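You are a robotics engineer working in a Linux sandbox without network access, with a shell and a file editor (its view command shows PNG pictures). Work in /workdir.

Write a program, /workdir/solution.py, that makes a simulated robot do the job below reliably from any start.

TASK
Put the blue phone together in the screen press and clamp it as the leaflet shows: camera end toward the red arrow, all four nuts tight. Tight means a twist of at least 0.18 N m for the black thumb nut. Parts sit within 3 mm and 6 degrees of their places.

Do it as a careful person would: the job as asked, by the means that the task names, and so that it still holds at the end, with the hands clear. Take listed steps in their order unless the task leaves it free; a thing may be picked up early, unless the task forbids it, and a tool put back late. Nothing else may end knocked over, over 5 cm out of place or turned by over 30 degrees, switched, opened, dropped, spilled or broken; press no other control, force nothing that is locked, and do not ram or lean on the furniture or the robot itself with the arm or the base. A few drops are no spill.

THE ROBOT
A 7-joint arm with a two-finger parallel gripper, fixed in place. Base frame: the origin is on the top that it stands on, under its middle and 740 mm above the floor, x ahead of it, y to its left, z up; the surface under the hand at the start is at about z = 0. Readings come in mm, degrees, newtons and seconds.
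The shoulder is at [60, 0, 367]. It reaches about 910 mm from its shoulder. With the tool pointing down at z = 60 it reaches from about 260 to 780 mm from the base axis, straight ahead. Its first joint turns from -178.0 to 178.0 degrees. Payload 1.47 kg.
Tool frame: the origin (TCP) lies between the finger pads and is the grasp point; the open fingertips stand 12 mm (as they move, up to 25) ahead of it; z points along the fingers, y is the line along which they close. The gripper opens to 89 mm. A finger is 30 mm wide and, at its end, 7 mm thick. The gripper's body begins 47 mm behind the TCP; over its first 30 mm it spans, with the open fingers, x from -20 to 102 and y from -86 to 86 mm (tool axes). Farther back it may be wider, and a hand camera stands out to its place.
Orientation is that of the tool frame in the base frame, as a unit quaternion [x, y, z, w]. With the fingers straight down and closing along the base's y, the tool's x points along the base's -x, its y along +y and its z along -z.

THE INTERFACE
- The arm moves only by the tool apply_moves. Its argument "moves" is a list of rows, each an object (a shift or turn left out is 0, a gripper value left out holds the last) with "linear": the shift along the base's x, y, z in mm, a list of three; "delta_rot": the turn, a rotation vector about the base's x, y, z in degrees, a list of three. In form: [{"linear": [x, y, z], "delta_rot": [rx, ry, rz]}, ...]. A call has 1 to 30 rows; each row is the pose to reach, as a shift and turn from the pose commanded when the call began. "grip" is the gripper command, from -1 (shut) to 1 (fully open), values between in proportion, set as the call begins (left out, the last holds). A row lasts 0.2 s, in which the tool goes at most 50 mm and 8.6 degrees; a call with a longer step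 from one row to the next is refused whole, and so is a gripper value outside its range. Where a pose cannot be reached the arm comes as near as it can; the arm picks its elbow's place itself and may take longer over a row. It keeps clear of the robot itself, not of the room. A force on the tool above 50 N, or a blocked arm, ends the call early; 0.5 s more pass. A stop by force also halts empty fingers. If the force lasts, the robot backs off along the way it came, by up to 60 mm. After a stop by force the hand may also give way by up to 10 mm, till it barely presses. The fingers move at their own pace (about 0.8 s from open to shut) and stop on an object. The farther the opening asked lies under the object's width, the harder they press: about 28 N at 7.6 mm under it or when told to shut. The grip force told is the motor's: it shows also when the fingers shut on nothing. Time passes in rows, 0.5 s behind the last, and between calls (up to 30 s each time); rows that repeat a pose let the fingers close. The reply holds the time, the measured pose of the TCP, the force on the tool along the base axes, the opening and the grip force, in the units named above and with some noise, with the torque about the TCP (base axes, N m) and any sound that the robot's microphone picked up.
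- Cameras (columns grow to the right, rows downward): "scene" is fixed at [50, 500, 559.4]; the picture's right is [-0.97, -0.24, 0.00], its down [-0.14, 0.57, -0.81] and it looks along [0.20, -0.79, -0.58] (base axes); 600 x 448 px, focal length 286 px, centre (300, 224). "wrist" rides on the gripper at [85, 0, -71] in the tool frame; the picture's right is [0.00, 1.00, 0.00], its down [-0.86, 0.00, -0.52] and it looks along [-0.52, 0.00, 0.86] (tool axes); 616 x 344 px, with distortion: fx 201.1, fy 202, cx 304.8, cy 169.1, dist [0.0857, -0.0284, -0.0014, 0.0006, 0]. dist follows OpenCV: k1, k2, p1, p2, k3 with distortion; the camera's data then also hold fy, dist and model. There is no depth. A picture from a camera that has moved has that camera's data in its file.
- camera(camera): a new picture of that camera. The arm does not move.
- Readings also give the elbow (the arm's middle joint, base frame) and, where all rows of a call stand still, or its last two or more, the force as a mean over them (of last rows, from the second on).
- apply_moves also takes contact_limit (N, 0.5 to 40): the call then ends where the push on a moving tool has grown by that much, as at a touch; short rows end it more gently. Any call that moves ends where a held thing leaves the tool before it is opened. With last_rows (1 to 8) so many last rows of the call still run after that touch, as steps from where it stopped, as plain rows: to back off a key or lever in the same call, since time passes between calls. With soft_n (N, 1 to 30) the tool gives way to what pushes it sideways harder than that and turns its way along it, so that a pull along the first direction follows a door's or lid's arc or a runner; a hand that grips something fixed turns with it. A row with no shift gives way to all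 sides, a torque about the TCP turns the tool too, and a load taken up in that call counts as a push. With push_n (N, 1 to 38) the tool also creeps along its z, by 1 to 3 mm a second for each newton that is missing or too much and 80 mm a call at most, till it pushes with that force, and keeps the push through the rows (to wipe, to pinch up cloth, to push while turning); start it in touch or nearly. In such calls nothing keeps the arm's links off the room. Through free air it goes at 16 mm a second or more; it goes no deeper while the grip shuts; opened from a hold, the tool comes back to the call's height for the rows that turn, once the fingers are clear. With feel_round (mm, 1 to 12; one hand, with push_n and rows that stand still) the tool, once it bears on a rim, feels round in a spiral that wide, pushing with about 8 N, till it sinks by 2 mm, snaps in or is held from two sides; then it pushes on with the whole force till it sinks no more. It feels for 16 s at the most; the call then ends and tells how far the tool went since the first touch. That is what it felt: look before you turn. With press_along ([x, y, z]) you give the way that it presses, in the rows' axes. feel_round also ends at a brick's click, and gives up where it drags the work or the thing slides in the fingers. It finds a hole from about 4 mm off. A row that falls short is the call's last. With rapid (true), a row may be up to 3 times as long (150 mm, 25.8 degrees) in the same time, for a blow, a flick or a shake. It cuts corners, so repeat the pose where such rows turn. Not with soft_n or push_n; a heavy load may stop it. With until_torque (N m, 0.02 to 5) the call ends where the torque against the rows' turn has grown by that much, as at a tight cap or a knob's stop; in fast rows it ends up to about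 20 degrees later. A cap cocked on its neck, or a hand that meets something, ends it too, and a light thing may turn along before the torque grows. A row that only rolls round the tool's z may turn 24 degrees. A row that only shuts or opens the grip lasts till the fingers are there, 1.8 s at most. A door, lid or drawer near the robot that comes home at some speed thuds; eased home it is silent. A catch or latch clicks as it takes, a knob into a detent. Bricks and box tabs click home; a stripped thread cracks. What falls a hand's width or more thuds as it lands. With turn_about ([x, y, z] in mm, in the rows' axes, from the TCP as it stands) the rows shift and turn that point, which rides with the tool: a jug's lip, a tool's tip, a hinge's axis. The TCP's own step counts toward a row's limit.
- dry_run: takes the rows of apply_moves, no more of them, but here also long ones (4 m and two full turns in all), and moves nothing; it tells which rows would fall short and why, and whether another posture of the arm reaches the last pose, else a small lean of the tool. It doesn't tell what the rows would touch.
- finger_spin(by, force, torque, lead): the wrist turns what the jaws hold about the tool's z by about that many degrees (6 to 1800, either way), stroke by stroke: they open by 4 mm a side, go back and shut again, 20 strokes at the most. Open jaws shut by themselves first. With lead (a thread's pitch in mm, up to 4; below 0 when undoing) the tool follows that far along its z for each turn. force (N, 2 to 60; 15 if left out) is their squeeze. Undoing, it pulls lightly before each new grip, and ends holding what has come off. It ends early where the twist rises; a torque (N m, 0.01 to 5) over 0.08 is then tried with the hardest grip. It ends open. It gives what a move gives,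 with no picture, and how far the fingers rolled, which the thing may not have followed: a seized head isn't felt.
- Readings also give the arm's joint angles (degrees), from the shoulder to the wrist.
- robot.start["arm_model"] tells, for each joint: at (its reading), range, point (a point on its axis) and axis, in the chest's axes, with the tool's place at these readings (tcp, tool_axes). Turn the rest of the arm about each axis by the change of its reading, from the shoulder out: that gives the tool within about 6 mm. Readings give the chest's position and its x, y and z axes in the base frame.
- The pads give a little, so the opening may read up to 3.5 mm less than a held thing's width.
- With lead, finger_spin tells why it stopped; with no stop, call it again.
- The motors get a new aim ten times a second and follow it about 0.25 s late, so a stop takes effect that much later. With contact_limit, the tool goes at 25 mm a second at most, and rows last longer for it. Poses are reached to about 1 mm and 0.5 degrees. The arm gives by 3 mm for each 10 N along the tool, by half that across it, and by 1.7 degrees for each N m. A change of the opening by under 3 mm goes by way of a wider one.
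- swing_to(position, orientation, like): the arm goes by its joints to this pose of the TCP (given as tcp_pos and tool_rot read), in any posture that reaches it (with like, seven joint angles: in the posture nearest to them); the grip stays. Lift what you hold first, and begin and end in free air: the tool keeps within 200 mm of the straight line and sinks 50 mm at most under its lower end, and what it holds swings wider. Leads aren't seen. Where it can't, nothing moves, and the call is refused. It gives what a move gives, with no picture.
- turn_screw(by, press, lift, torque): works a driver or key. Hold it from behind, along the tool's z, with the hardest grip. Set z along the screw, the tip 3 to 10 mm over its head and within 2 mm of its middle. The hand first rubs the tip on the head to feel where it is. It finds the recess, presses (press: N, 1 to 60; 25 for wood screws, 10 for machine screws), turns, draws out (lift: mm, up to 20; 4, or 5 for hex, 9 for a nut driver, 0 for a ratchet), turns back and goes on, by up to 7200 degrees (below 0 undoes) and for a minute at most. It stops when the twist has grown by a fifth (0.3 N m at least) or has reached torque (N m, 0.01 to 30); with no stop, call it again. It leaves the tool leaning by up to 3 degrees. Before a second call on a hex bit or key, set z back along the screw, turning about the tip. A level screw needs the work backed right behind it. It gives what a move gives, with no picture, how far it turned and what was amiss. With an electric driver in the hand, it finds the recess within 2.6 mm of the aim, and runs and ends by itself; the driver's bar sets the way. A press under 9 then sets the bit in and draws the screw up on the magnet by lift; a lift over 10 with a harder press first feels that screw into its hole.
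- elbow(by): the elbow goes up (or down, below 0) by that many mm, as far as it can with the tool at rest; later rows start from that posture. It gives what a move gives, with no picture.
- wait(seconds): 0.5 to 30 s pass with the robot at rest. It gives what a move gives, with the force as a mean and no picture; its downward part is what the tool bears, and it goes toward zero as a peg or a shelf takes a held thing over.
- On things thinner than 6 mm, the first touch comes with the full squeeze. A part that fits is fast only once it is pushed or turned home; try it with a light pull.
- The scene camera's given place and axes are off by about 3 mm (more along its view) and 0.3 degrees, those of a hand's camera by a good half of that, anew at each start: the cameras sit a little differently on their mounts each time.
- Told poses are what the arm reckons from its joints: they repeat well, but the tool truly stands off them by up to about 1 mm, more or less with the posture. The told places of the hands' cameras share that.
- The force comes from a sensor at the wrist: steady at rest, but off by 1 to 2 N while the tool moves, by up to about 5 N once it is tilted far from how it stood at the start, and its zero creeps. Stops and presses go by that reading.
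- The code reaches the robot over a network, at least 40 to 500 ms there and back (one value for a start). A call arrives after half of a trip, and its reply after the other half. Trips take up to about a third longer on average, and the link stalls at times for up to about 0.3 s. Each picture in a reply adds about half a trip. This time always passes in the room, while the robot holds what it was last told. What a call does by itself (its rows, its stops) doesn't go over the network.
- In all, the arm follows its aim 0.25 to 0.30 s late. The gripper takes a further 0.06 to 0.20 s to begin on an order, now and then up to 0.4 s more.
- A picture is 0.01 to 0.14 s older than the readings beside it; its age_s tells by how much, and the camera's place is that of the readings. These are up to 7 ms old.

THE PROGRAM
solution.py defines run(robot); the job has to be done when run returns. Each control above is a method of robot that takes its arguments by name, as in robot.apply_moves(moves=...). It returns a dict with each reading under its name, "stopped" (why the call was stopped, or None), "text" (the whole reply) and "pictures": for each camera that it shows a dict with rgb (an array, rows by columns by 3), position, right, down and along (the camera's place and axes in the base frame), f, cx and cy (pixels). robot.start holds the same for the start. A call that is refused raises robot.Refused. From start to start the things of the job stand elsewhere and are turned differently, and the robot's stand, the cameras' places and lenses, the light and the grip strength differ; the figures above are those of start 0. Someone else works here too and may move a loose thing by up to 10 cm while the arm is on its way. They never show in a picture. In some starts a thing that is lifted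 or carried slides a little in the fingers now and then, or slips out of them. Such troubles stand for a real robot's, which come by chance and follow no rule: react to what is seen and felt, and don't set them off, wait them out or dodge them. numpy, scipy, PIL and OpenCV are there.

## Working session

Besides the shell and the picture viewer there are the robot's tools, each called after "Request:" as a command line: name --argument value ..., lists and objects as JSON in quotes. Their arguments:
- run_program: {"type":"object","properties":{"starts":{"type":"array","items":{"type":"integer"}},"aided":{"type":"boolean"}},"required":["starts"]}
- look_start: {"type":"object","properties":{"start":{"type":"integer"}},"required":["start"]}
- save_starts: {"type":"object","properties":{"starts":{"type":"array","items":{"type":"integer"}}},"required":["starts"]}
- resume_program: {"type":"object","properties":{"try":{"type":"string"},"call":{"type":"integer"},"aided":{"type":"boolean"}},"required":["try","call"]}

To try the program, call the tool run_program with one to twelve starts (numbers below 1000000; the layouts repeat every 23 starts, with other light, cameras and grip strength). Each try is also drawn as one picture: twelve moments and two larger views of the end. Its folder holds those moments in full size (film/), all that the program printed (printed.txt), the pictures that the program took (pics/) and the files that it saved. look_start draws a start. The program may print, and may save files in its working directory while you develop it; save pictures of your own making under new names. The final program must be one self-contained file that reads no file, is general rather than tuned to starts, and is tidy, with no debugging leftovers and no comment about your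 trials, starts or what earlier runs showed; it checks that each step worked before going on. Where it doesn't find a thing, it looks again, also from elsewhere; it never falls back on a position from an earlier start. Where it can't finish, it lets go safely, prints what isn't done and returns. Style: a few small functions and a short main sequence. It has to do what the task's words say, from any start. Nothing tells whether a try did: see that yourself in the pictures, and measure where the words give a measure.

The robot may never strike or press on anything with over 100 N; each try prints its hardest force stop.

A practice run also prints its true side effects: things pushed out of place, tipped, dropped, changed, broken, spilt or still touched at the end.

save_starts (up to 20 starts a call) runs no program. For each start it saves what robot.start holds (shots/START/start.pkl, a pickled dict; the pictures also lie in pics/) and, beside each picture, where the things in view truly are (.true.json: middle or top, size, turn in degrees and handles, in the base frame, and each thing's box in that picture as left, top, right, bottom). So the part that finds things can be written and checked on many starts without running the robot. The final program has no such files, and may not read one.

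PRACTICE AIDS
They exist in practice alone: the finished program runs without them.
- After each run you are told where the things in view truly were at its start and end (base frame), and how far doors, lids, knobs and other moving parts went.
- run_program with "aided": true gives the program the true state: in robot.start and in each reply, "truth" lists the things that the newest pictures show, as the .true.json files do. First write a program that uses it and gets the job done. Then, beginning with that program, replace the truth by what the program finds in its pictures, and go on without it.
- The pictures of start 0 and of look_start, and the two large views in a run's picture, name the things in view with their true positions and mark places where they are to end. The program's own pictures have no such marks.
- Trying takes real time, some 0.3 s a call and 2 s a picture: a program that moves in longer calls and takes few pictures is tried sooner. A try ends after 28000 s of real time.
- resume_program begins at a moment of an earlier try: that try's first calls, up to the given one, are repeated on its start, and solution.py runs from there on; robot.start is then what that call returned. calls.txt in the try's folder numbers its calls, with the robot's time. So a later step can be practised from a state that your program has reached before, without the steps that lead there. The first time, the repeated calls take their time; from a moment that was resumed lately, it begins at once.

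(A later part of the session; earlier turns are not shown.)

```bash
cd /workdir && cat src/z_hooks.py && grep -n "^def \|^class " src/g_handle.py && wc -l src/*.py
```

```text
# ================= DEV HOOKS
import pickle, time, traceback
np.set_printoptions(precision=1,suppress=True,linewidth=200)
_S={'views':[], 'arm':None,'bench':None,'n':0}
_T0=time.time();_LOG=open('log.txt','w')
def L(*a):
    print(f"[{_S['n']}]",*a,file=_LOG,flush=True)
def tw(T):
    return f"({T[0,3]:.1f},{T[1,3]:.1f},{T[2,3]:.1f} y{yaw_of(T):.1f} t{tilt_of(T):.1f})"
def _fmt(x):
    if isinstance(x,Thing): return f"{x.kind.name.split()[-1]}{tw(x.pose)}s{x.sureness:.2f}"
    if isinstance(x,Kind): return x.name
    if isinstance(x,np.ndarray): return tw(x) if x.shape==(4,4) else str(x) if x.size<7 else f'arr{x.shape}'
    if isinstance(x,(Arm,Bench,View)): return ''
    if isinstance(x,(list,tuple)): return '['+' '.join(_fmt(y) for y in x[:4])+']'
    if isinstance(x,float): return f'{x:.2f}'
    if hasattr(x,'__dataclass_fields__'): return '{'+' '.join(k+'='+_fmt(getattr(x,k)) for k in x.__dataclass_fields__)+'}'
    return str(x)
class _Rob:
    def __init__(s,r): s._r=r; s.start=r.start; s.Refused=r.Refused
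    def __getattr__(s,n):
        def f(**k):
            if _S['n']-_S.get('fill',_S['n'])>330: raise RuntimeError('dev cap')
            r=getattr(s._r,n)(**k);_S['n']+=1;_S['reply']=r
            if n=='dry_run':
                if not r["text"].startswith("every row"): L('   dry',r['text'][:200])
            elif n!='camera':
                L('   ',n,len(k.get('moves',[])),{a:(round(b,2) if isinstance(b,float) else b) for a,b in k.items() if a!='moves'},r['time_s'],r['tcp_pos'],'F',r['wrist_force'],'op',r['opening'],r['finger_force'],'j57',*[int(r['joint angles'][k]) for k in (4,6)],'M',r['moment'][2],'el',r['elbow'][2],r['text'].split('time_s')[0][:150],*[t[:110].replace('\n','; ') for t in r['text'].split('chest axes')[1].split('\n',1)[1:]])
            return r
        return f
def _snap():
    b=_S['bench']
    return [(t.kind.name,t.pose.copy(),t.sureness,t.placed) for t in b.fixed+b.things] if b else []
_look=Arm.look
def _look2(s):
    if _S['views']: _S['views'][-1]['after']=_snap()
    v=_look(s);v.n=_S['n']
    _S['views'].append(dict(n=_S['n'],hand=v.hand,mount=v.mount,op=s.opening,before=_snap(),hold=s.hold if s.load else None,load=s.load and s.load.kind.name,truth=_S['reply'].get('truth')));L('   look',tw(v.pose));return v
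Arm.look=_look2
_binit=Bench.__init__
def _binit2(s,*a): _binit(s,*a);_S['bench']=s;L('bench',_fmt(a[0]),[(tw(inv(a[0].pose)@l.pose@at(y=-150))) for l in a[1]])
Bench.__init__=_binit2
def _wrap(name,loud=False):
    g=globals()
    if name not in g: return
    f=g[name]
    def w(*a,**k):
        if name=='fill': _S['fill']=_S['n']
        L('>',name,*[_fmt(x) for x in a],k or '');t=time.process_time()
        try: r=f(*a,**k)
        except Exception as e:
            L('!',name,repr(e))
            if loud: print(f"[{_S['n']}]",e)
            raise
        L('<',name,_fmt(r),*[_fmt(x) for x in a if isinstance(x,Thing)],f'cpu {time.process_time()-t:.1f}');return r
    g[name]=w
for _n in 'push_level slide_leaflet leaflet_shift gauge_press survey plan_grasp misfit untwist press_home spin_tight release inspect close_in pick put_aside insert aim_at_seat search_near search find_attitude tighten in_the_way fill'.split(): _wrap(_n)
_si=Setback.__init__
def _si2(s,m):
    _si(s,m)
    if isinstance(m,str) and 'no place to look' not in m: print(f"[{_S['n']}]",m)
Setback.__init__=_si2
_ch=check_hold
def check_hold(arm):
    h=arm.hold;v=_ch(arm);L('   hold',tw(h),'change',between(h,arm.hold))
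    for t in _S['reply'].get('truth') or []:
        c=t.get('centre',t.get('middle'))
        if c and arm.load.kind.name in t['name'] and norm(c-arm.load.pose[:3,3])<30: L('   true',c,t['yaw'],t['tilt'],t['foot_top_z'],'mine',tw(arm.load.pose))
    return v
_run=run
def run(robot):
    try: _run(_Rob(robot))
    except Exception: print(traceback.format_exc()[-500:])
    b=_S['bench']
    if _S['views']: _S['views'][-1]['after']=_snap()
    if b:
        for t in b.things: L('end',_fmt(t),tw(inv(b.press.pose)@t.pose),t.placed)
    pickle.dump(dict(views=_S['views'],bare=b and b.bare,heights=b and b.heights.astype('u1'),grid0=b and b.grid[0,0]),open('state.pkl','wb'))
    print('calls',_S['n'],'pics',len(_S['views']),'cpu %.0f'%time.process_time(),'wall %.0f'%(time.time()-_T0))
6:def look_down_on(arm, bench, thing):
11:def inspect(arm, bench, thing):
28:def choose(arm, bench, seat):
38:def close_in(arm, bench, thing, seat, views):
59:def pick(arm, bench, thing, grasp):
90:def check_hold(arm):
110:def release(arm, bench):
118:def put_aside(arm, bench):
130:def slide_leaflet(arm, bench, leaflet, shift):
154:def make_room(arm, bench, thing):
164:def put_leaflets_back(arm, bench):
173:def push_level(arm, bench, thing):
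192:def aim_at_seat(arm, bench, seat):
201:def insert(arm, bench, seat):
225:def press_home(arm, bench, seat):
245:def stroke_round(hand, hold):
254:def screw(arm, hands, post):
265:def spin_tight(arm, seated, hold):
282:def tighten(arm, bench, seat):
294:def misfit(arm, bench, thing, seat):
303:def is_seated(arm, bench, thing, seat):
313:def bring(arm, bench, thing, seat):
331:def fill(arm, bench, seat):
354:def check_nut(arm, bench, seat):
363:def withdraw(arm, bench):
377:def run(robot):
  327 src/a_geom.py
  407 src/b_vision.py
  152 src/c_arm.py
  235 src/d_plan.py
  122 src/e_survey.py
  203 src/f_grasp.py
  393 src/g_handle.py
   81 src/z_hooks.py
 1920 total
```

```bash
cd /workdir && cat src/g_handle.py
```

```text
# ---------------------------------------------------------------- handling parts


def look_down_on(arm, bench, thing):
    roll = np.clip(to_polar(arm.hand)[3], -60, 60) + RANDOM.uniform(-25, 25)
    return look_at(arm, bench, thing.pose[:3, 3], 130 + 1.2 * thing.kind.shape.size, roll)


def inspect(arm, bench, thing):
    """Looks down on where a part was last seen; returns the view, and the part as it lies now."""
    view, found, count = look_down_on(arm, bench, thing), thing, len(bench.loose(thing.kind))
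    was_there = thing.sureness > 0.62 or bench.astray(thing)
    if not bench.astray(thing):
        take_stock(bench, view, thing.pose[:3, 3] * (1 - UP), 125)
        found = min(bench.loose(thing.kind), key=lambda other: apart(thing, other), default=None)
    if found and apart(thing, found) < 20:
        if measure(found, [view], bench.besides(found)) > SURE:
            bench.unmap(found)
            return view, found
        bench.things.remove(found)
    if len(bench.loose(thing.kind)) < count and was_there:
        raise Lost(thing, "is gone")
    raise Setback(f"the {thing.kind.name} is not where it seemed to be")


def choose(arm, bench, seat):
    """The loose part to use for a seat: one that has gone astray, else the surest and handiest."""
    def effort(thing):
        grasp = plan_grasp(bench, thing, seat, bench.besides(thing))
        doubt = ramp(thing.sureness, 0.75, 0.5)
        return min(grasp.cost if grasp else 15, 15) + 40 * doubt - 100 * bench.astray(thing)

    return min(bench.loose(seat.kind), key=effort)


def close_in(arm, bench, thing, seat, views):
    """Brings the open hand to just short of a part, measuring it again there; returns the grasp."""
    others, last = bench.besides(thing), None
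    for _ in range(6):
        grasp = plan_grasp(bench, thing, seat, others, last)
        if not grasp:
            break
        if last and unlike(grasp.hand, last.hand) < 9:
            return grasp
        with bench.trying(grasp):
            arm.set_fingers(grasp.opening)
            if travel(arm, bench, [grasp.hand @ STAND_OFF], then=inv(STAND_OFF)) is None:
                bench.failed_grasps.append(grasp.hand)
                continue
            views, last, now = views[-1:] + [arm.look()], grasp, copy(thing)
            if min(measure(now, views, others), refine(now, views[-1:], STILL, others).sureness) < FAINT:
                raise Setback(f"the {thing.kind.name} has moved")
        thing.pose = now.pose
    raise Setback(f"no way to take the {thing.kind.name}")


def pick(arm, bench, thing, grasp):
    """Goes in, feeling for the ground if the part is thin, closes the fingers and lifts."""
    if abs(arm.opening - grasp.opening) > 2:
        arm.set_fingers(grasp.opening)
    unloaded = arm.force
    if not arm.follow([grasp.hand @ STAND_OFF, *line(grasp.hand @ STAND_OFF, grasp.hand, 3.5)], contact_limit=4):
        if norm(arm.force - unloaded) < 1.5:
            arm.move(grasp.hand, step=1.5, contact_limit=4)
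    low = (carry(thing.pose, thing.kind.shape.rim)[:, 2].max() < 6.5
           or carry(grasp.hand, finger_corners(grasp.width))[:, 2].min() < 0.5)
    if arm.arrived and (low or by_shield(thing, grasp.width)):
        swing = tip_depth(grasp.width) - tip_depth(arm.opening)
        arm.move(at(z=-swing - 3.5) @ grasp.hand, step=0.6, contact_limit=2)
        arm.move(at(z=swing - (2.5 if low else 0.5)) @ arm.hand)    # the tips scrape along as they shut
    elif arm.arrived:
        arm.settle(grasp.hand, (1 if thing.kind.period else 0.3, 1, 0.5))
    if (arm.hand - grasp.hand)[2, 3] < 2.5:
        shallow = grip_depth(thing, grasp.hand[None], grasp.width)[0] < 1.6
        arm.set_fingers(grasp.width - (3.2 if shallow else 10))     # a hard squeeze would press a thin edge out
        if -4 < arm.opening - grasp.width < 2:
            arm.load, arm.hold = thing, inv(grasp.hand) @ thing.pose
            arm.hold[[0, 2], 3] -= carry(inv(grasp.hand), arm.hand[:3, 3])[[0, 2]]
            if any(arm.move(lifted, step=5, contact_limit=12) for lifted in [at(z=14) @ arm.aim] * 2):
                return
        arm.load = None
        arm.set_fingers(grasp.opening)
    bench.failed_grasps.append(grasp.hand)
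    arm.move(grasp.hand @ STAND_OFF)
    raise Setback(f"the fingers missed the {thing.kind.name}")


def check_hold(arm):
    """Measures how the part sits in the fingers now; returns the view."""
    view = arm.look()
    from_hand = copy(view)
    from_hand.hand = at()
    turn = 0.4 if arm.load.kind.period else 0.01
    same, slid = Thing(arm.load.kind, arm.hold), Thing(arm.load.kind, arm.hold)
    same.sureness = fit_edges(same, [from_hand], [1, 0.2, 0.15, 0.1, 0.1, turn])
    search_pose(slid, [from_hand], np.array([3.5, 0.3, 3, 0.5, 6, turn]), ignore="pale")
    slid.sureness = fit_edges(slid, [from_hand], [3, 0.2, 3, 0.5, 4, turn])
    before, after = (from_hand.project(slid.kind.shape.rim, hold) for hold in (arm.hold, slid.pose))
    has_slid = slid.sureness > same.sureness + 0.1 and np.median(norm(after - before, axis=1)) > 3
    trust = 0.4 if same.kind.shape.small else 1     # the fingers hide much of a small part
    arm.hold = slid.pose if has_slid else nudge(arm.hold, trust * between(arm.hold, same.pose))
    arm.load.pose = arm.hand @ arm.hold
    if has_slid:
        raise Setback(f"the {slid.kind.name} has slid in the fingers")
    return view


def release(arm, bench):
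    """Opens the fingers as far as there is room, and draws the hand back."""
    thing, arm.load = arm.load, None
    gaps = [gap for gap in (12, 7) if room(arm.hand[None], hand_balls(arm.opening + gap), bench.besides(thing))[0] > 0]
    arm.set_fingers(arm.opening + max(gaps, default=4.5))
    arm.move(arm.aim @ STAND_OFF, step=12)


def put_aside(arm, bench):
    """Lays the held part on a free patch of the bench."""
    above = travel(arm, bench, at(z=22) @ free_places(arm, bench), lower=22)
    if above is None:
        raise Setback(f"no place to put the {arm.load.kind.name} down")
    arm.move(at(z=-26) @ above, step=2.5, contact_limit=3)
    thing = arm.load
    release(arm, bench)
    if thing.tumbled:
        raise Lost(thing, "may have toppled")


def slide_leaflet(arm, bench, leaflet, shift):
    """Pushes a leaflet sideways by its edge with the shut fingers, and looks where it stands then."""
    way = np.sign(shift)
    push = [*leaflet.pose[:3, 0] * (shift + 22 * way), 0, 0, 0]
    starts = np.array([leaflet.pose @ pose((-247 * way, y, 0), (lean, slant, 0)) @ DOWN @ at(z=-8, yaw=roll)
                       for slant, y, lean, roll in product((0, -20, 20), (0, -50), (-25, -5, -40), (0, 180))])
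    good = True
    for hands in (starts, pose(push[:3]) @ starts):
        good &= in_reach(hands) & (strain(hands) < 0.5) & bench.clears(hands, hand_balls(0), 40)
        good &= room(hands, hand_balls(0), bench.besides(leaflet)) > 10
    good &= room(starts, hand_balls(0), [leaflet]) > 12
    arm.set_fingers(0)
    start = travel(arm, bench, starts[good][:6])
    if start is None:
        raise Setback("the leaflet's edge is out of reach")
    arm.move(nudge(start, push), step=4, contact_limit=10)
    gone = between(start, arm.hand)[:3] - 22 * way * leaflet.pose[:3, 0]
    arm.move(nudge(start, [*gone, 0, 0, 0]), step=10)
    arm.move(arm.aim @ at(z=-60))
    leaflet.pose = pose(gone) @ leaflet.pose
    nearby = nudge(leaflet.pose, RANDOM.normal(size=(6000, 6)) * [12, 12, 0, 0, 0, 3])
    leaflet.pose = fit_leaflet(nearby, look_round(arm, bench, carry(leaflet.pose, (0, -150, 0)), 380) or [arm.look()])


def make_room(arm, bench, thing):
    """Slides a leaflet aside if it keeps the hand from the part; returns whether it had to."""
    leaflet = min(bench.homes, key=lambda other: apart(thing, other))
    shift = leaflet_shift(bench, thing, leaflet) if apart(thing, leaflet) < 400 else 0
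    with suppress(Setback):
        if abs(shift) > 10:
            slide_leaflet(arm, bench, leaflet, shift)
    return abs(shift) > 10


def put_leaflets_back(arm, bench):
    for (leaflet, home), _ in product(bench.homes.items(), range(3)):
        with suppress(Setback):
            if abs(leaflet.local(home)[0]) > 12:
                slide_leaflet(arm, bench, leaflet, leaflet.local(home)[0])
    if any(norm(leaflet.local(home)) > 40 for leaflet, home in bench.homes.items()):
        print("Not done: put the leaflet back.")


def push_level(arm, bench, thing):
    """Pushes a screen that leans with a long edge on the bench up onto its rest; returns whether it did."""
    slope = thing.pose[2, 1]
    low_edge = carry(thing.pose, (0, -28.5 * np.sign(slope), 0))
    if thing.kind is not SCREEN or abs(slope) < 0.1 or low_edge[2] > 2.5:
        return False
    uphill = at(*low_edge[:2], yaw=yaw_of(thing.pose) + 90 * np.sign(slope))
    starts = np.array([uphill @ at(-14, 0, tip_depth(0) + 4, roll) @ DOWN for roll in (90, -90)])
    arm.set_fingers(0)
    start = travel(arm, bench, starts[np.argsort(wrist_roll(starts))], lower=4)
    if start is None:
        return False
    arm.move(at(z=-6.5) @ start, step=0.6, contact_limit=2)
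    arm.move(pose(29 * uphill[:3, 0]) @ arm.hand, step=2, contact_limit=6)
    arm.move(start, step=6)
    arm.move(start @ STAND_OFF)
    return True


def aim_at_seat(arm, bench, seat):
    """From a picture of the held part over its seat: the pose of the hand that seats it."""
    view, known = check_hold(arm), seat.base(bench)
    base = copy(known)
    fit_edges(base, [view], [0.3, 0.3, 0.1, 0.02, 0.02, 0.05], bench.besides(known), windows=(2, 1.5, 1, 1))
    hands = seat.hands(base, arm.hold, arm.opening)
    return hands[unlike(hands, arm.hand).argmin()]


def insert(arm, bench, seat):
    """Carries the held part over its seat and lowers it in, feeling for the way if it catches."""
    kind = seat.kind
    hands = seat_hands(bench, seat, arm.hold, arm.opening)[:3]
    clear = kind.mouth + 9 - (hands @ arm.hold)[:, 2, 3].min(initial=kind.mouth)
    if travel_anyhow(arm, bench, at(z=clear) @ hands, lower=clear) is None:
        raise Setback(f"the {kind.name} does not get to its place as it is held")
    for _ in range(3):
        goal = aim_at_seat(arm, bench, seat)
        arm.move(at(z=clear - 3) @ goal, contact_limit=6)
        if seat.holder is BODY:
            arm.move(goal, step=2, contact_limit=3)
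            return arm.settle(goal, (0.2, 0.4, 0.5))
        arm.move(at(z=-2) @ goal, step=2, contact_limit=4)
        if kind is NUT:
            return spin_tight(arm, goal, arm.hold)
        if (arm.hand - goal)[2, 3] > 1.5:
            arm.follow([arm.aim] * 3, push_n=8, feel_round=3)
        if (arm.hand - goal)[2, 3] < 2.2:
            return None
        arm.move(at(z=clear + (goal - arm.hand)[2, 3]) @ arm.hand, step=6)
    raise Setback(f"the {kind.name} does not go in")


def press_home(arm, bench, seat):
    """Feels with shut fingers whether a part is down in the phone body, and works it in if it is not."""
    top = seat.poses(seat.base(bench))[0] @ at(z=seat.kind.shape.rim[:, 2].max())
    hands = top @ pose(tip_depth(0) * UP, np.array([[90], [-90], [0], [180]]) * UP) @ DOWN
    arm.set_fingers(0)
    above = travel_anyhow(arm, bench, at(z=14) @ hands[np.argsort(wrist_roll(hands) + [0, 0, 99, 99])], lower=14)
    if above is None:
        return False
    goal = at(z=-14) @ above
    for _ in range(4):
        empty = arm.move(at(z=-3.7) @ goal, step=1.2, contact_limit=2.5)
        down = (arm.hand - goal)[2, 3] < 1.5
        if not down:
            arm.follow([arm.aim] * 3, push_n=5, feel_round=3)
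        arm.follow([at(z=8) @ arm.aim, above])
        if down:
            return not empty
    return False


def stroke_round(hand, hold):
    """Poses of the hand three degrees apart, clockwise round the nut that it holds like this."""
    angles = np.arange(-240, 241, 3)
    hands = hand @ hold @ pose(turn=np.outer(angles, -UP)) @ inv(hold)
    spans = np.cumsum(~in_reach(hands) | (stretch(hands) < min(125, stretch(hand) - 1)))
    hands = hands[spans == spans[angles == 0]][1:]
    return hands[np.sort(np.argsort(wrist_roll(hands))[:60])]


def screw(arm, hands, post):
    """Grips the nut and follows a stroke, in small steps once it resists; returns the greatest twist felt."""
    idle, twist = arm.twist, 0
    arm.set_fingers(0)
    while len(hands) and twist < 1.45 * TIGHT and arm.opening > 22 and arm.arrived:
        step, hands = np.split(hands, [1 if twist > 0.6 * TIGHT else 11])
        arm.follow(step[::-2][::-1])
        twist = max(twist, arm.twist - idle + np.cross((arm.hand - post)[:3, 3], arm.force)[2] / 1000)
    return twist


def spin_tight(arm, seated, hold):
    """Screws the nut between the fingers down its post, stroke by stroke; returns whether it is tight."""
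    arm.load, hands = None, stroke_round(seated, hold)
    rises = ((arm.hand - seated)[2, 3] - 0.5 - np.arange(1000) / 120).clip(0)    # the thread's lead is 1 mm
    for k in range(0, len(rises) - len(hands), len(hands)):
        helix = pose(np.outer(rises[k:k + len(hands)], UP)) @ hands
        arm.follow(helix[:unlike(helix, arm.hand).argmin() + 1:2][::-1])
        tight = screw(arm, helix, seated @ hold) > 1.2 * TIGHT
        stuck = arm.opening < 22 or "force" in (arm.stopped or "")
        arm.set_fingers(38)
        if tight or stuck:
            break
    arm.move(arm.aim @ STAND_OFF, step=12)
    arm.lift_elbow()
    return tight


def tighten(arm, bench, seat):
    """Puts the fingers round a nut that is on its post, and turns it tight."""
    arm.set_fingers(38)
    for pitch in (0, LEAN, -LEAN):
        hold = inv(at(z=3 + abs(pitch) / 8) @ DOWN @ pose(turn=(0, pitch, 0)) @ at(z=-tip_depth(26)))
        above = travel_anyhow(arm, bench, seat_hands(bench, seat, hold, 26)[:3] @ STAND_OFF, then=inv(STAND_OFF))
        if above is not None:
            seated = above @ inv(STAND_OFF)
            return arm.move(seated, step=4, contact_limit=4) and spin_tight(arm, seated, hold)
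    return False


def misfit(arm, bench, thing, seat):
    """Looks at a part from two sides; returns its offset from the seat, 1 being as much as is allowed."""
    views, base = [arm.look(), look_down_on(arm, bench, thing)], seat.base(bench)
    if measure(thing, views, bench.besides(thing, bench.press)) < FAINT:
        return np.inf
    off = min((between(place, thing.pose) for place in seat.poses(base)), key=norm)
    return max(norm(off[:3]) / 2.6, norm(off[3:5]) / 5, abs(off[5]) / 5 * bool(thing.kind.period))


def is_seated(arm, bench, thing, seat):
    """Whether the part is in its seat; one that is nearly there is helped in."""
    off = misfit(arm, bench, thing, seat)
    if seat.holder is BODY:
        return off < 2.5 and press_home(arm, bench, seat)
    if seat.kind is NUT and 1 < off < 2.2:
        return tighten(arm, bench, seat) and misfit(arm, bench, thing, seat) < 1
    return off < 1


def bring(arm, bench, thing, seat):
    """Takes a part to its seat, or else one step nearer: to a handier place, or clear of its neighbour."""
    view, thing = inspect(arm, bench, thing)
    if make_room(arm, bench, thing) or push_level(arm, bench, thing):
        view, thing = inspect(arm, bench, thing)
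    blocker = in_the_way(bench, thing)
    if blocker:
        view, thing = inspect(arm, bench, blocker)
    grasp = close_in(arm, bench, thing, None if blocker else seat, [view])
    pick(arm, bench, thing, grasp)
    if not grasp.direct:
        return put_aside(arm, bench)
    insert(arm, bench, seat)
    if arm.load:
        release(arm, bench)
    thing.pose[2, 3] = seat.poses(seat.base(bench))[0, 2, 3]


def fill(arm, bench, seat):
    """Gets a part into a seat, going by what is seen after each step and each setback."""
    reason = "it does not sit right"
    for _ in range(20):
        if not bench.loose(seat.kind):
            search(arm, bench, seat.kind)
        try:
            if arm.load:
                put_aside(arm, bench)
            thing = choose(arm, bench, seat)
            if bench.on_press(thing) and not thing.tumbled and is_seated(arm, bench, thing, seat):
                thing.placed = True
                return
            bring(arm, bench, thing, seat)
        except Lost as lost:
            reason, bench.things = lost, [thing for thing in bench.things if thing is not lost.thing]
            may_drop_in = lost.thing.kind is seat.kind and not seat.kind.shape.small
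            search_near(arm, bench, lost.thing.kind, lost.thing.pose[:3, 3], seat.poses(seat.base(bench))[:may_drop_in])
        except (Setback, arm.robot.Refused) as setback:
            reason = setback
    raise Setback(reason)


def check_nut(arm, bench, seat):
    """Tries a nut once more, now that the others bear on the plate too."""
    for _ in range(3):
        with suppress(Setback, arm.robot.Refused):
            if tighten(arm, bench, seat):
                return
    raise Setback("a nut does not come tight")


def withdraw(arm, bench):
    """Lays down what is still held, and takes the hand away from the work."""
    for _ in range(3):
        with suppress(Setback):
            if arm.load:
                put_aside(arm, bench)
    with suppress(Setback):
        if arm.load:
            arm.move(at(z=-arm.aim[2, 3]) @ arm.aim, step=4, contact_limit=3)
            release(arm, bench)
        put_leaflets_back(arm, bench)
        look_at(arm, bench, bench.press.pose[:3, 3], 320)


def run(robot):
    arm, bench = Arm(robot), None
    steps = [(fill, seat, f"fit a {seat.kind.name}") for seat in SEATS]
    steps += [(check_nut, seat, "try a nut for tightness") for seat in SEATS if seat.kind is NUT]
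    try:
        bench = find_press(arm)
        gauge_press(arm, bench)
        survey(arm, bench)
        while steps:
            action, seat, _ = steps[0]
            action(arm, bench, seat)
            steps.pop(0)
        print("The phone is assembled and clamped.")
    except (Setback, robot.Refused) as setback:
        print(f"Stopped: {setback}. Not done: {', '.join(name for _, _, name in steps)}.")
    if bench:
        withdraw(arm, bench)
```

```bash
cd /workdir && cat src/c_arm.py && cat lg.sh && for s in 111 95 141 135 136 118 137 146; do echo == $s; grep -n "> spin_tight\|< spin_tight\|! spin_tight" runs/039_start$s/log.txt | cut -c1-130; done
```

```text
# ---------------------------------------------------------------- the arm

class Setback(Exception):
    """A step did not work out; it may be tried again after a fresh look."""


class Blocked(Setback):
    """The arm was stopped on its way."""


class Lost(Setback):
    """A part is not where it was thought to be."""

    def __init__(self, thing, what):
        super().__init__(f"the {thing.kind.name} {what}")
        self.thing = thing


def to_polar(hand):
    """Radius and azimuth about the first joint, height, roll of the wrist, and two angles of lean."""
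    x, y, _ = hand[:3, 3] - SHOULDER
    azimuth = np.degrees(np.arctan2(y, x))
    turn = Rotation.from_matrix((at(yaw=-azimuth) @ hand @ DOWN)[:3, :3])
    return np.r_[np.hypot(x, y), azimuth, hand[2, 3], turn.as_euler("zyx", degrees=True)]


def from_polar(polar):
    polar = np.asarray(polar, float)
    turn = Rotation.from_euler("zyx", polar[..., 3:], degrees=True).as_rotvec(degrees=True)
    return pose(SHOULDER * [1, 1, 0], polar[..., 1:2] * UP) @ pose(polar[..., :3] * [1, 0, 1], turn) @ DOWN


def line(start, goal, step):
    """Poses along the straight way, at most one step apart."""
    change = between(start, goal)
    count = int(max(norm(change[:3]) / step, norm(change[3:]) / 7)) + 1
    return nudge(start, np.linspace(0, 1, count + 1)[1:, None] * change)


def arc(start, goal, step):
    """Poses along the way round the first joint, which keeps the wrist within its range."""
    a, b = to_polar(start), to_polar(goal)
    change = b - a
    length = norm(change[:3] * [1, np.radians(max(a[0], b[0])), 1])
    turn = abs(change[1] + change[3]) + norm(change[4:]) + 0.7 * abs(change[1])
    return from_polar(np.linspace(a, b, int(max(length, 5 * turn) / step) + 2)[1:])


def wrist_of(hands):
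    """Where the arm's wrist lies for these poses of the hand."""
    axis = hands[..., :3, 2]
    flange = hands[..., :3, 3] - 247 * axis
    back = np.cross(axis, np.cross(SHOULDER - flange, axis))
    return flange + 76 * back / norm(back, axis=-1, keepdims=True)


def stretch(hands):
    return norm(wrist_of(hands) - SHOULDER, axis=-1)


def wrist_roll(hands):
    """About how far the last joint stands from the middle of its range; a sideways lean adds to it."""
    out, camera_side, axis = (v[:, 0] + 1j * v[:, 1] for v in (wrist_of(hands) - SHOULDER, hands[..., 0], hands[..., 2]))
    roll = np.angle(camera_side / out, deg=True)
    return np.maximum(abs(roll), abs(roll + 100 * (axis * abs(out) / out).imag))


def in_reach(hands):
    """Whether the arm is long enough, its last joint within range, and the hand clear of its column."""
    corners = carry(hands, [(0, 0, -247), (0, 30, -70), (0, -30, -70), (70, 0, -83)]) - SHOULDER
    return ((stretch(hands) > 112) & (stretch(hands) < 644) & (wrist_roll(hands) < 160)
            & (norm(corners[..., :2], axis=2) > 125).all(1))


class Arm:
    """The robot's controls in terms of poses."""

    def __init__(self, robot):
        self.robot = robot
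        self.load = self.hold = None    # the part held, and its pose in the hand
        self.note(robot.start)
        self.mount = inv(self.hand) @ camera_pose(robot.start["pictures"]["wrist"])

    def note(self, reply, way=()):
        """Takes in the readings after a move along that way."""
        self.hand = pose(reply["tcp_pos"], Rotation.from_quat(reply["tool_rot"]).as_rotvec(degrees=True))
        self.opening, self.force, self.stopped = reply["opening"], np.array(reply["wrist_force"]), reply["stopped"]
        self.elbow, self.joints, self.twist = np.array(reply["elbow"]), reply["joint angles"], reply["moment"][2]
        self.arrived = not (len(way) == 0 or self.stopped or "commanded pose" in reply["text"]
                            or norm(between(self.hand, way[-1])) > 4)
        self.aim = way[-1] if self.arrived else self.hand
        if self.load:
            self.load.pose = self.hand @ self.hold
            if reply["finger_force"] < 3 or "left" in (self.stopped or ""):
                thing, self.load = self.load, None
                if len(way):    # a slip shows some rows after it began
                    thing.pose = way[max(0, unlike(np.array(way), self.hand).argmin() - 3)] @ self.hold
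                self.set_fingers(self.opening)
                raise Lost(thing, "slipped out of the fingers")

    def rows(self, poses):
        changes = np.array([between(self.aim, goal) for goal in poses])
        for last, turn in zip(changes[:, 3:], changes[1:, 3:]):
            if norm(turn - last) > 180:     # the way goes on beyond half a turn
                turn *= 1 - 360 / norm(turn)
        return [{"linear": change[:3], "delta_rot": change[3:]} for change in changes.tolist()]

    def can_follow(self, poses):
        return self.robot.dry_run(moves=self.rows(poses))["text"].startswith("every row is in reach")

    def follow(self, poses, **options):
        """Goes through the poses; returns whether it got to the end."""
        for k in range(0, len(poses), 30):
            part = poses[k:k + 30]
            self.note(self.robot.apply_moves(moves=self.rows(part), **options), part)
            if not self.arrived:
                return False
        return True

    def move(self, goal, step=20, **options):
        return self.follow(line(self.aim, goal, step), **options)

    def settle(self, goal, within=(0.35, 0.35, 0.35)):
        """Goes to a pose nearby, and again until the hand reads close to it along each of its axes."""
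        aim = goal
        for k in range(6):
            error = carry(inv(goal), self.hand[:3, 3])
            if (abs(error) < within).all():
                return
            if k > 1:
                aim = aim @ pose(-0.4 * error.clip(-1, 1))
            self.follow([aim @ at(z=-1.5), aim])

    def lift_elbow(self):
        """Brings the elbow back up when it has wandered to one side."""
        sideways = np.cross(UP, wrist_of(self.hand) - SHOULDER)
        if abs((self.elbow - SHOULDER) @ sideways) > 70 * norm(sideways):
            with suppress(self.robot.Refused):
                self.note(self.robot.elbow(by=200), [self.aim])

    def unwind(self):
        """Turns the last joint back to the middle of its range."""
        self.move(nudge(self.aim, [0, 0, 0, 0, 0, self.joints[6]]))

    def set_fingers(self, opening):
        self.follow([self.aim] * 3, grip=float(np.clip(opening / 44.5 - 1, -1, 1)))

    def look(self):
        picture = self.robot.camera(camera="wrist")["pictures"]["wrist"]
        return View(picture, self.hand, self.mount, self.opening)
#!/bin/bash
# lg.sh RUN from to [width]
awk -v a=$2 -v b=$3 '{n=substr($1,2)+0; if (n>=a && n<=b) print}' runs/$1/log.txt | grep -v -e 'plan_grasp' -e in_the_way -e '> aim_at' -e 'release' -e recover -e 'dry every row' -e 'try_to' -e '> close_in' -e '> pick' -e '> inspect' -e "'grip': 1.0" -e '> misfit' -e ' fill' -e '> insert' -e '< put_' -e '< insert' | sed -e 's/apply_moves/mv/; s/(the readings are from after the stop); the commanded pose is now the measured one//; s/ \+/ /g; s/{kind=[^}]*}//; s/contact_limit/cl/; s/stops so far: [0-9]*, the hardest at [0-9]* N;\?//; s/the force on the tool changed by as much as was asked.*/touch/; s/ el [0-9.]*//; s/ cpu.*//; s/, /,/g; s/stopped in //' | cut -c1-${4:-190}
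== 111
1398:[733] > spin_tight  (474.8,-149.4,83.1 y-15.0 t180.0) (-0.4,0.0,27.7 y-0.0 t180.0) 
1431:[765] < spin_tight True cpu 0.1
1507:[796] > spin_tight  (296.8,-84.5,84.0 y-15.0 t180.0) (-0.9,-0.0,28.6 y-0.0 t180.0) 
1563:[851] < spin_tight True cpu 0.1
1634:[882] > spin_tight  (411.0,-201.8,84.8 y-30.0 t164.0) (-0.7,0.0,30.4 y-61.0 t164.0) 
1641:[888] < spin_tight True cpu 0.0
1700:[913] > spin_tight  (352.9,-27.5,83.5 y0.0 t180.0) (-0.1,0.0,28.1 y-0.0 t180.0) 
1755:[967] < spin_tight True cpu 0.1
1771:[977] > spin_tight  (474.3,-149.3,83.3 y-15.0 t180.0) (0.0,-0.0,27.9 y-0.0 t180.0) 
1880:[1085] < spin_tight True cpu 0.2
1886:[1089] > spin_tight  (296.1,-84.3,83.2 y-15.0 t180.0) (0.0,-0.0,27.9 y-0.0 t180.0) 
2002:[1204] < spin_tight True cpu 0.4
2009:[1209] > spin_tight  (417.8,-205.9,83.3 y-30.0 t180.0) (0.0,-0.0,27.9 y-0.0 t180.0) 
2025:[1224] ! spin_tight RuntimeError('dev cap')
== 95
1130:[589] > spin_tight  (280.2,59.1,83.4 y15.0 t180.0) (-0.0,0.0,28.0 y-60.0 t180.0) 
1248:[706] < spin_tight True cpu 0.3
1314:[732] > spin_tight  (200.4,231.2,82.6 y60.0 t180.0) (-0.3,0.0,27.2 y90.0 t180.0) 
1430:[847] < spin_tight True cpu 0.3
1496:[877] > spin_tight  (206.4,62.7,85.1 y30.0 t164.0) (1.2,0.0,30.5 y-149.0 t164.0) 
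1519:[899] < spin_tight True cpu 0.0
1579:[928] > spin_tight  (280.8,231.7,82.8 y45.0 t180.0) (-1.0,0.0,27.4 y45.0 t180.0) 
1696:[1044] < spin_tight True cpu 0.4
1711:[1053] > spin_tight  (279.9,59.0,83.2 y15.0 t180.0) (0.0,-0.0,27.9 y-0.0 t180.0) 
1721:[1062] < spin_tight True cpu 0.0
1727:[1066] > spin_tight  (199.8,231.0,83.3 y60.0 t180.0) (0.0,-0.0,27.9 y-0.0 t180.0) 
1733:[1071] < spin_tight True cpu 0.0
1739:[1075] > spin_tight  (206.5,60.8,84.3 y15.0 t164.0) (1.4,-0.0,29.7 y0.0 t164.0) 
1893:[1228] < spin_tight False cpu 0.3
1899:[1232] > spin_tight  (206.5,60.8,84.3 y15.0 t164.0) (1.4,-0.0,29.7 y0.0 t164.0) 
1904:[1236] ! spin_tight RuntimeError('dev cap')
== 141
1090:[569] > spin_tight  (280.1,59.2,83.3 y15.1 t180.0) (0.0,-0.0,27.9 y105.0 t180.0) 
1096:[574] < spin_tight True cpu 0.0
1158:[596] > spin_tight  (200.1,231.5,82.9 y60.0 t180.0) (-0.3,0.0,27.5 y135.0 t180.0) 
1165:[602] < spin_tight True cpu 0.0
1223:[624] > spin_tight  (205.7,62.3,84.7 y30.0 t164.0) (1.8,0.0,29.9 y90.0 t164.0) 
1389:[789] < spin_tight True cpu 0.4
1448:[817] > spin_tight  (280.2,231.2,83.1 y45.0 t180.0) (-0.0,0.0,27.7 y-120.0 t180.0) 
1569:[937] < spin_tight True cpu 0.3
1584:[946] > spin_tight  (280.0,59.2,83.3 y15.0 t180.0) (0.0,-0.0,27.9 y-0.0 t180.0) 
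1707:[1068] < spin_tight True cpu 0.4
1713:[1072] > spin_tight  (199.9,231.2,83.3 y60.0 t180.0) (0.0,-0.0,27.9 y-0.0 t180.0) 
1768:[1126] ! spin_tight RuntimeError('dev cap')
== 135
1169:[607] > spin_tight  (230.4,-441.5,83.5 y-75.1 t180.0) (-0.4,-0.0,28.1 y-0.0 t180.0) 
1175:[612] < spin_tight True cpu 0.0
1242:[634] > spin_tight  (150.2,-268.9,83.1 y-75.1 t180.0) (0.0,-0.0,27.7 y15.0 t180.0) 
1402:[793] < spin_tight True cpu 0.3
1470:[820] > spin_tight  (150.3,-441.4,83.6 y-75.1 t180.0) (-0.2,-0.0,28.2 y-0.0 t180.0) 
1525:[874] < spin_tight True cpu 0.1
1544:[884] > spin_tight  (150.1,-440.9,83.3 y-75.1 t180.0) (0.0,-0.0,27.9 y-0.0 t180.0) 
1651:[990] < spin_tight True cpu 0.3
1747:[1034] > spin_tight  (230.1,-269.1,83.2 y-60.1 t180.0) (-0.1,-0.0,27.8 y-0.0 t180.0) 
1907:[1193] < spin_tight True cpu 0.4
1924:[1202] > spin_tight  (230.1,-441.1,83.3 y-75.1 t180.0) (0.0,-0.0,27.9 y-0.0 t180.0) 
2039:[1316] < spin_tight True cpu 0.4
2045:[1320] > spin_tight  (150.4,-268.9,83.2 y-75.1 t180.0) (0.0,-0.0,27.9 y-0.0 t180.0) 
2052:[1326] ! spin_tight RuntimeError('dev cap')
== 136
1233:[638] > spin_tight  (545.6,-150.0,83.3 y-15.2 t180.0) (-0.1,0.0,27.9 y-0.0 t180.0) 
1430:[834] < spin_tight True cpu 0.4
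1495:[862] > spin_tight  (367.4,-84.5,82.7 y-15.2 t180.0) (-0.3,-0.0,27.3 y-0.0 t180.0) 
1638:[1004] < spin_tight True cpu 0.4
1703:[1032] > spin_tight  (482.7,-202.9,84.1 y-30.2 t164.0) (-1.6,-0.0,29.4 y-15.6 t164.0) 
1864:[1192] < spin_tight True cpu 0.5
1988:[1264] > spin_tight  (423.6,-28.1,83.0 y-0.2 t180.0) (-0.0,-0.0,27.6 y-0.0 t180.0) 
2043:[1318] < spin_tight True cpu 0.1
2058:[1327] > spin_tight  (545.2,-150.1,83.3 y-15.2 t180.0) (0.0,-0.0,27.9 y-0.0 t180.0) 
2114:[1382] < spin_tight True cpu 0.1
2120:[1386] > spin_tight  (367.2,-84.5,83.2 y-15.2 t180.0) (0.0,-0.0,27.9 y-0.0 t180.0) 
2165:[1430] < spin_tight True cpu 0.1
2171:[1434] > spin_tight  (488.4,-206.5,83.3 y-30.2 t180.0) (0.0,-0.0,27.9 y-0.0 t180.0) 
2204:[1466] < spin_tight True cpu 0.1
2210:[1470] > spin_tight  (423.9,-28.1,83.2 y-0.2 t180.0) (0.0,-0.0,27.9 y-0.0 t180.0) 
2269:[1528] ! spin_tight RuntimeError('dev cap')
== 118
1334:[704] > spin_tight  (279.4,59.4,83.2 y15.2 t180.0) (-0.4,-0.0,27.8 y45.0 t180.0) 
1496:[865] < spin_tight True cpu 0.4
1564:[893] > spin_tight  (199.2,231.1,83.2 y60.2 t180.0) (-0.2,-0.0,27.8 y90.0 t180.0) 
1619:[947] < spin_tight True cpu 0.1
1637:[956] > spin_tight  (199.0,231.1,83.3 y60.2 t180.0) (0.0,-0.0,27.9 y-0.0 t180.0) 
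1754:[1072] < spin_tight True cpu 0.4
1864:[1127] > spin_tight  (205.3,62.7,84.8 y30.2 t164.0) (1.4,-0.0,30.2 y119.0 t164.0) 
1870:[1132] < spin_tight True cpu 0.0
1924:[1155] > spin_tight  (278.9,231.4,83.5 y45.2 t180.0) (-0.2,-0.0,28.1 y90.0 t180.0) 
2050:[1280] < spin_tight True cpu 0.4
2066:[1290] > spin_tight  (279.7,59.4,83.3 y15.2 t180.0) (0.0,-0.0,27.9 y-0.0 t180.0) 
2073:[1296] < spin_tight True cpu 0.0
2079:[1300] > spin_tight  (199.0,231.1,83.3 y60.2 t180.0) (0.0,-0.0,27.9 y-0.0 t180.0) 
2087:[1307] < spin_tight True cpu 0.0
2093:[1311] > spin_tight  (206.3,60.9,84.3 y15.2 t164.0) (1.4,-0.0,29.7 y0.0 t164.0) 
2219:[1436] < spin_tight True cpu 0.4
2225:[1440] > spin_tight  (279.0,231.4,83.3 y45.2 t180.0) (0.0,-0.0,27.9 y-0.0 t180.0) 
2231:[1445] < spin_tight True cpu 0.0
== 137
1126:[581] > spin_tight  (580.2,-184.9,83.0 y-15.0 t180.0) (0.0,0.0,27.6 y-90.0 t180.0) 
1261:[715] < spin_tight True cpu 0.3
1387:[772] > spin_tight  (402.0,-119.6,84.1 y-15.0 t180.0) (-0.1,0.0,28.7 y0.0 t180.0) 
1574:[958] < spin_tight True cpu 0.5
1682:[1005] > spin_tight  (523.4,-240.9,82.9 y-30.0 t180.0) (0.4,-0.0,27.5 y-0.0 t180.0) 
1848:[1170] < spin_tight True cpu 0.5
1950:[1221] > spin_tight  (458.9,-62.9,83.5 y-15.0 t180.0) (-0.3,0.0,28.1 y0.0 t180.0) 
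2073:[1343] < spin_tight True cpu 0.3
2088:[1352] > spin_tight  (580.4,-184.5,83.2 y-15.0 t180.0) (0.0,-0.0,27.9 y-0.0 t180.0) 
2095:[1358] < spin_tight True cpu 0.0
2101:[1362] > spin_tight  (402.1,-119.6,83.3 y-15.0 t180.0) (0.0,-0.0,27.9 y-0.0 t180.0) 
2128:[1388] < spin_tight True cpu 0.1
2134:[1392] > spin_tight  (523.8,-241.1,83.2 y-30.0 t180.0) (0.0,-0.0,27.9 y-0.0 t180.0) 
2144:[1401] < spin_tight True cpu 0.0
2150:[1405] > spin_tight  (458.7,-63.0,83.3 y-15.0 t180.0) (0.0,-0.0,27.9 y-0.0 t180.0) 
2160:[1414] < spin_tight True cpu 0.0
== 146
1081:[556] > spin_tight  (509.9,-113.4,83.0 y-14.9 t180.0) (-0.1,0.0,27.6 y0.0 t180.0) 
1242:[716] < spin_tight True cpu 0.4
1307:[744] > spin_tight  (331.1,-48.3,83.1 y-14.9 t180.0) (0.6,-0.0,27.7 y-0.0 t180.0) 
1469:[905] < spin_tight True cpu 0.4
1532:[932] > spin_tight  (453.7,-170.3,83.1 y-29.9 t180.0) (-0.2,-0.0,27.7 y-90.0 t180.0) 
1583:[982] < spin_tight True cpu 0.1
1686:[1034] > spin_tight  (389.2,8.2,82.6 y0.1 t180.0) (-1.0,-0.0,27.2 y-0.0 t180.0) 
1808:[1155] < spin_tight True cpu 0.4
1823:[1164] > spin_tight  (509.8,-113.4,83.2 y-14.9 t180.0) (0.0,-0.0,27.9 y-0.0 t180.0) 
1835:[1175] < spin_tight True cpu 0.0
1841:[1179] > spin_tight  (331.5,-48.6,83.3 y-14.9 t180.0) (0.0,-0.0,27.9 y-0.0 t180.0) 
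1847:[1184] < spin_tight True cpu 0.0
1853:[1188] > spin_tight  (453.3,-170.0,83.2 y-29.9 t180.0) (0.0,-0.0,27.9 y-0.0 t180.0) 
1968:[1302] < spin_tight True cpu 0.3
1974:[1306] > spin_tight  (388.0,8.1,83.3 y0.1 t180.0) (0.0,-0.0,27.9 y-0.0 t180.0) 
1985:[1316] < spin_tight True cpu 0.0
```

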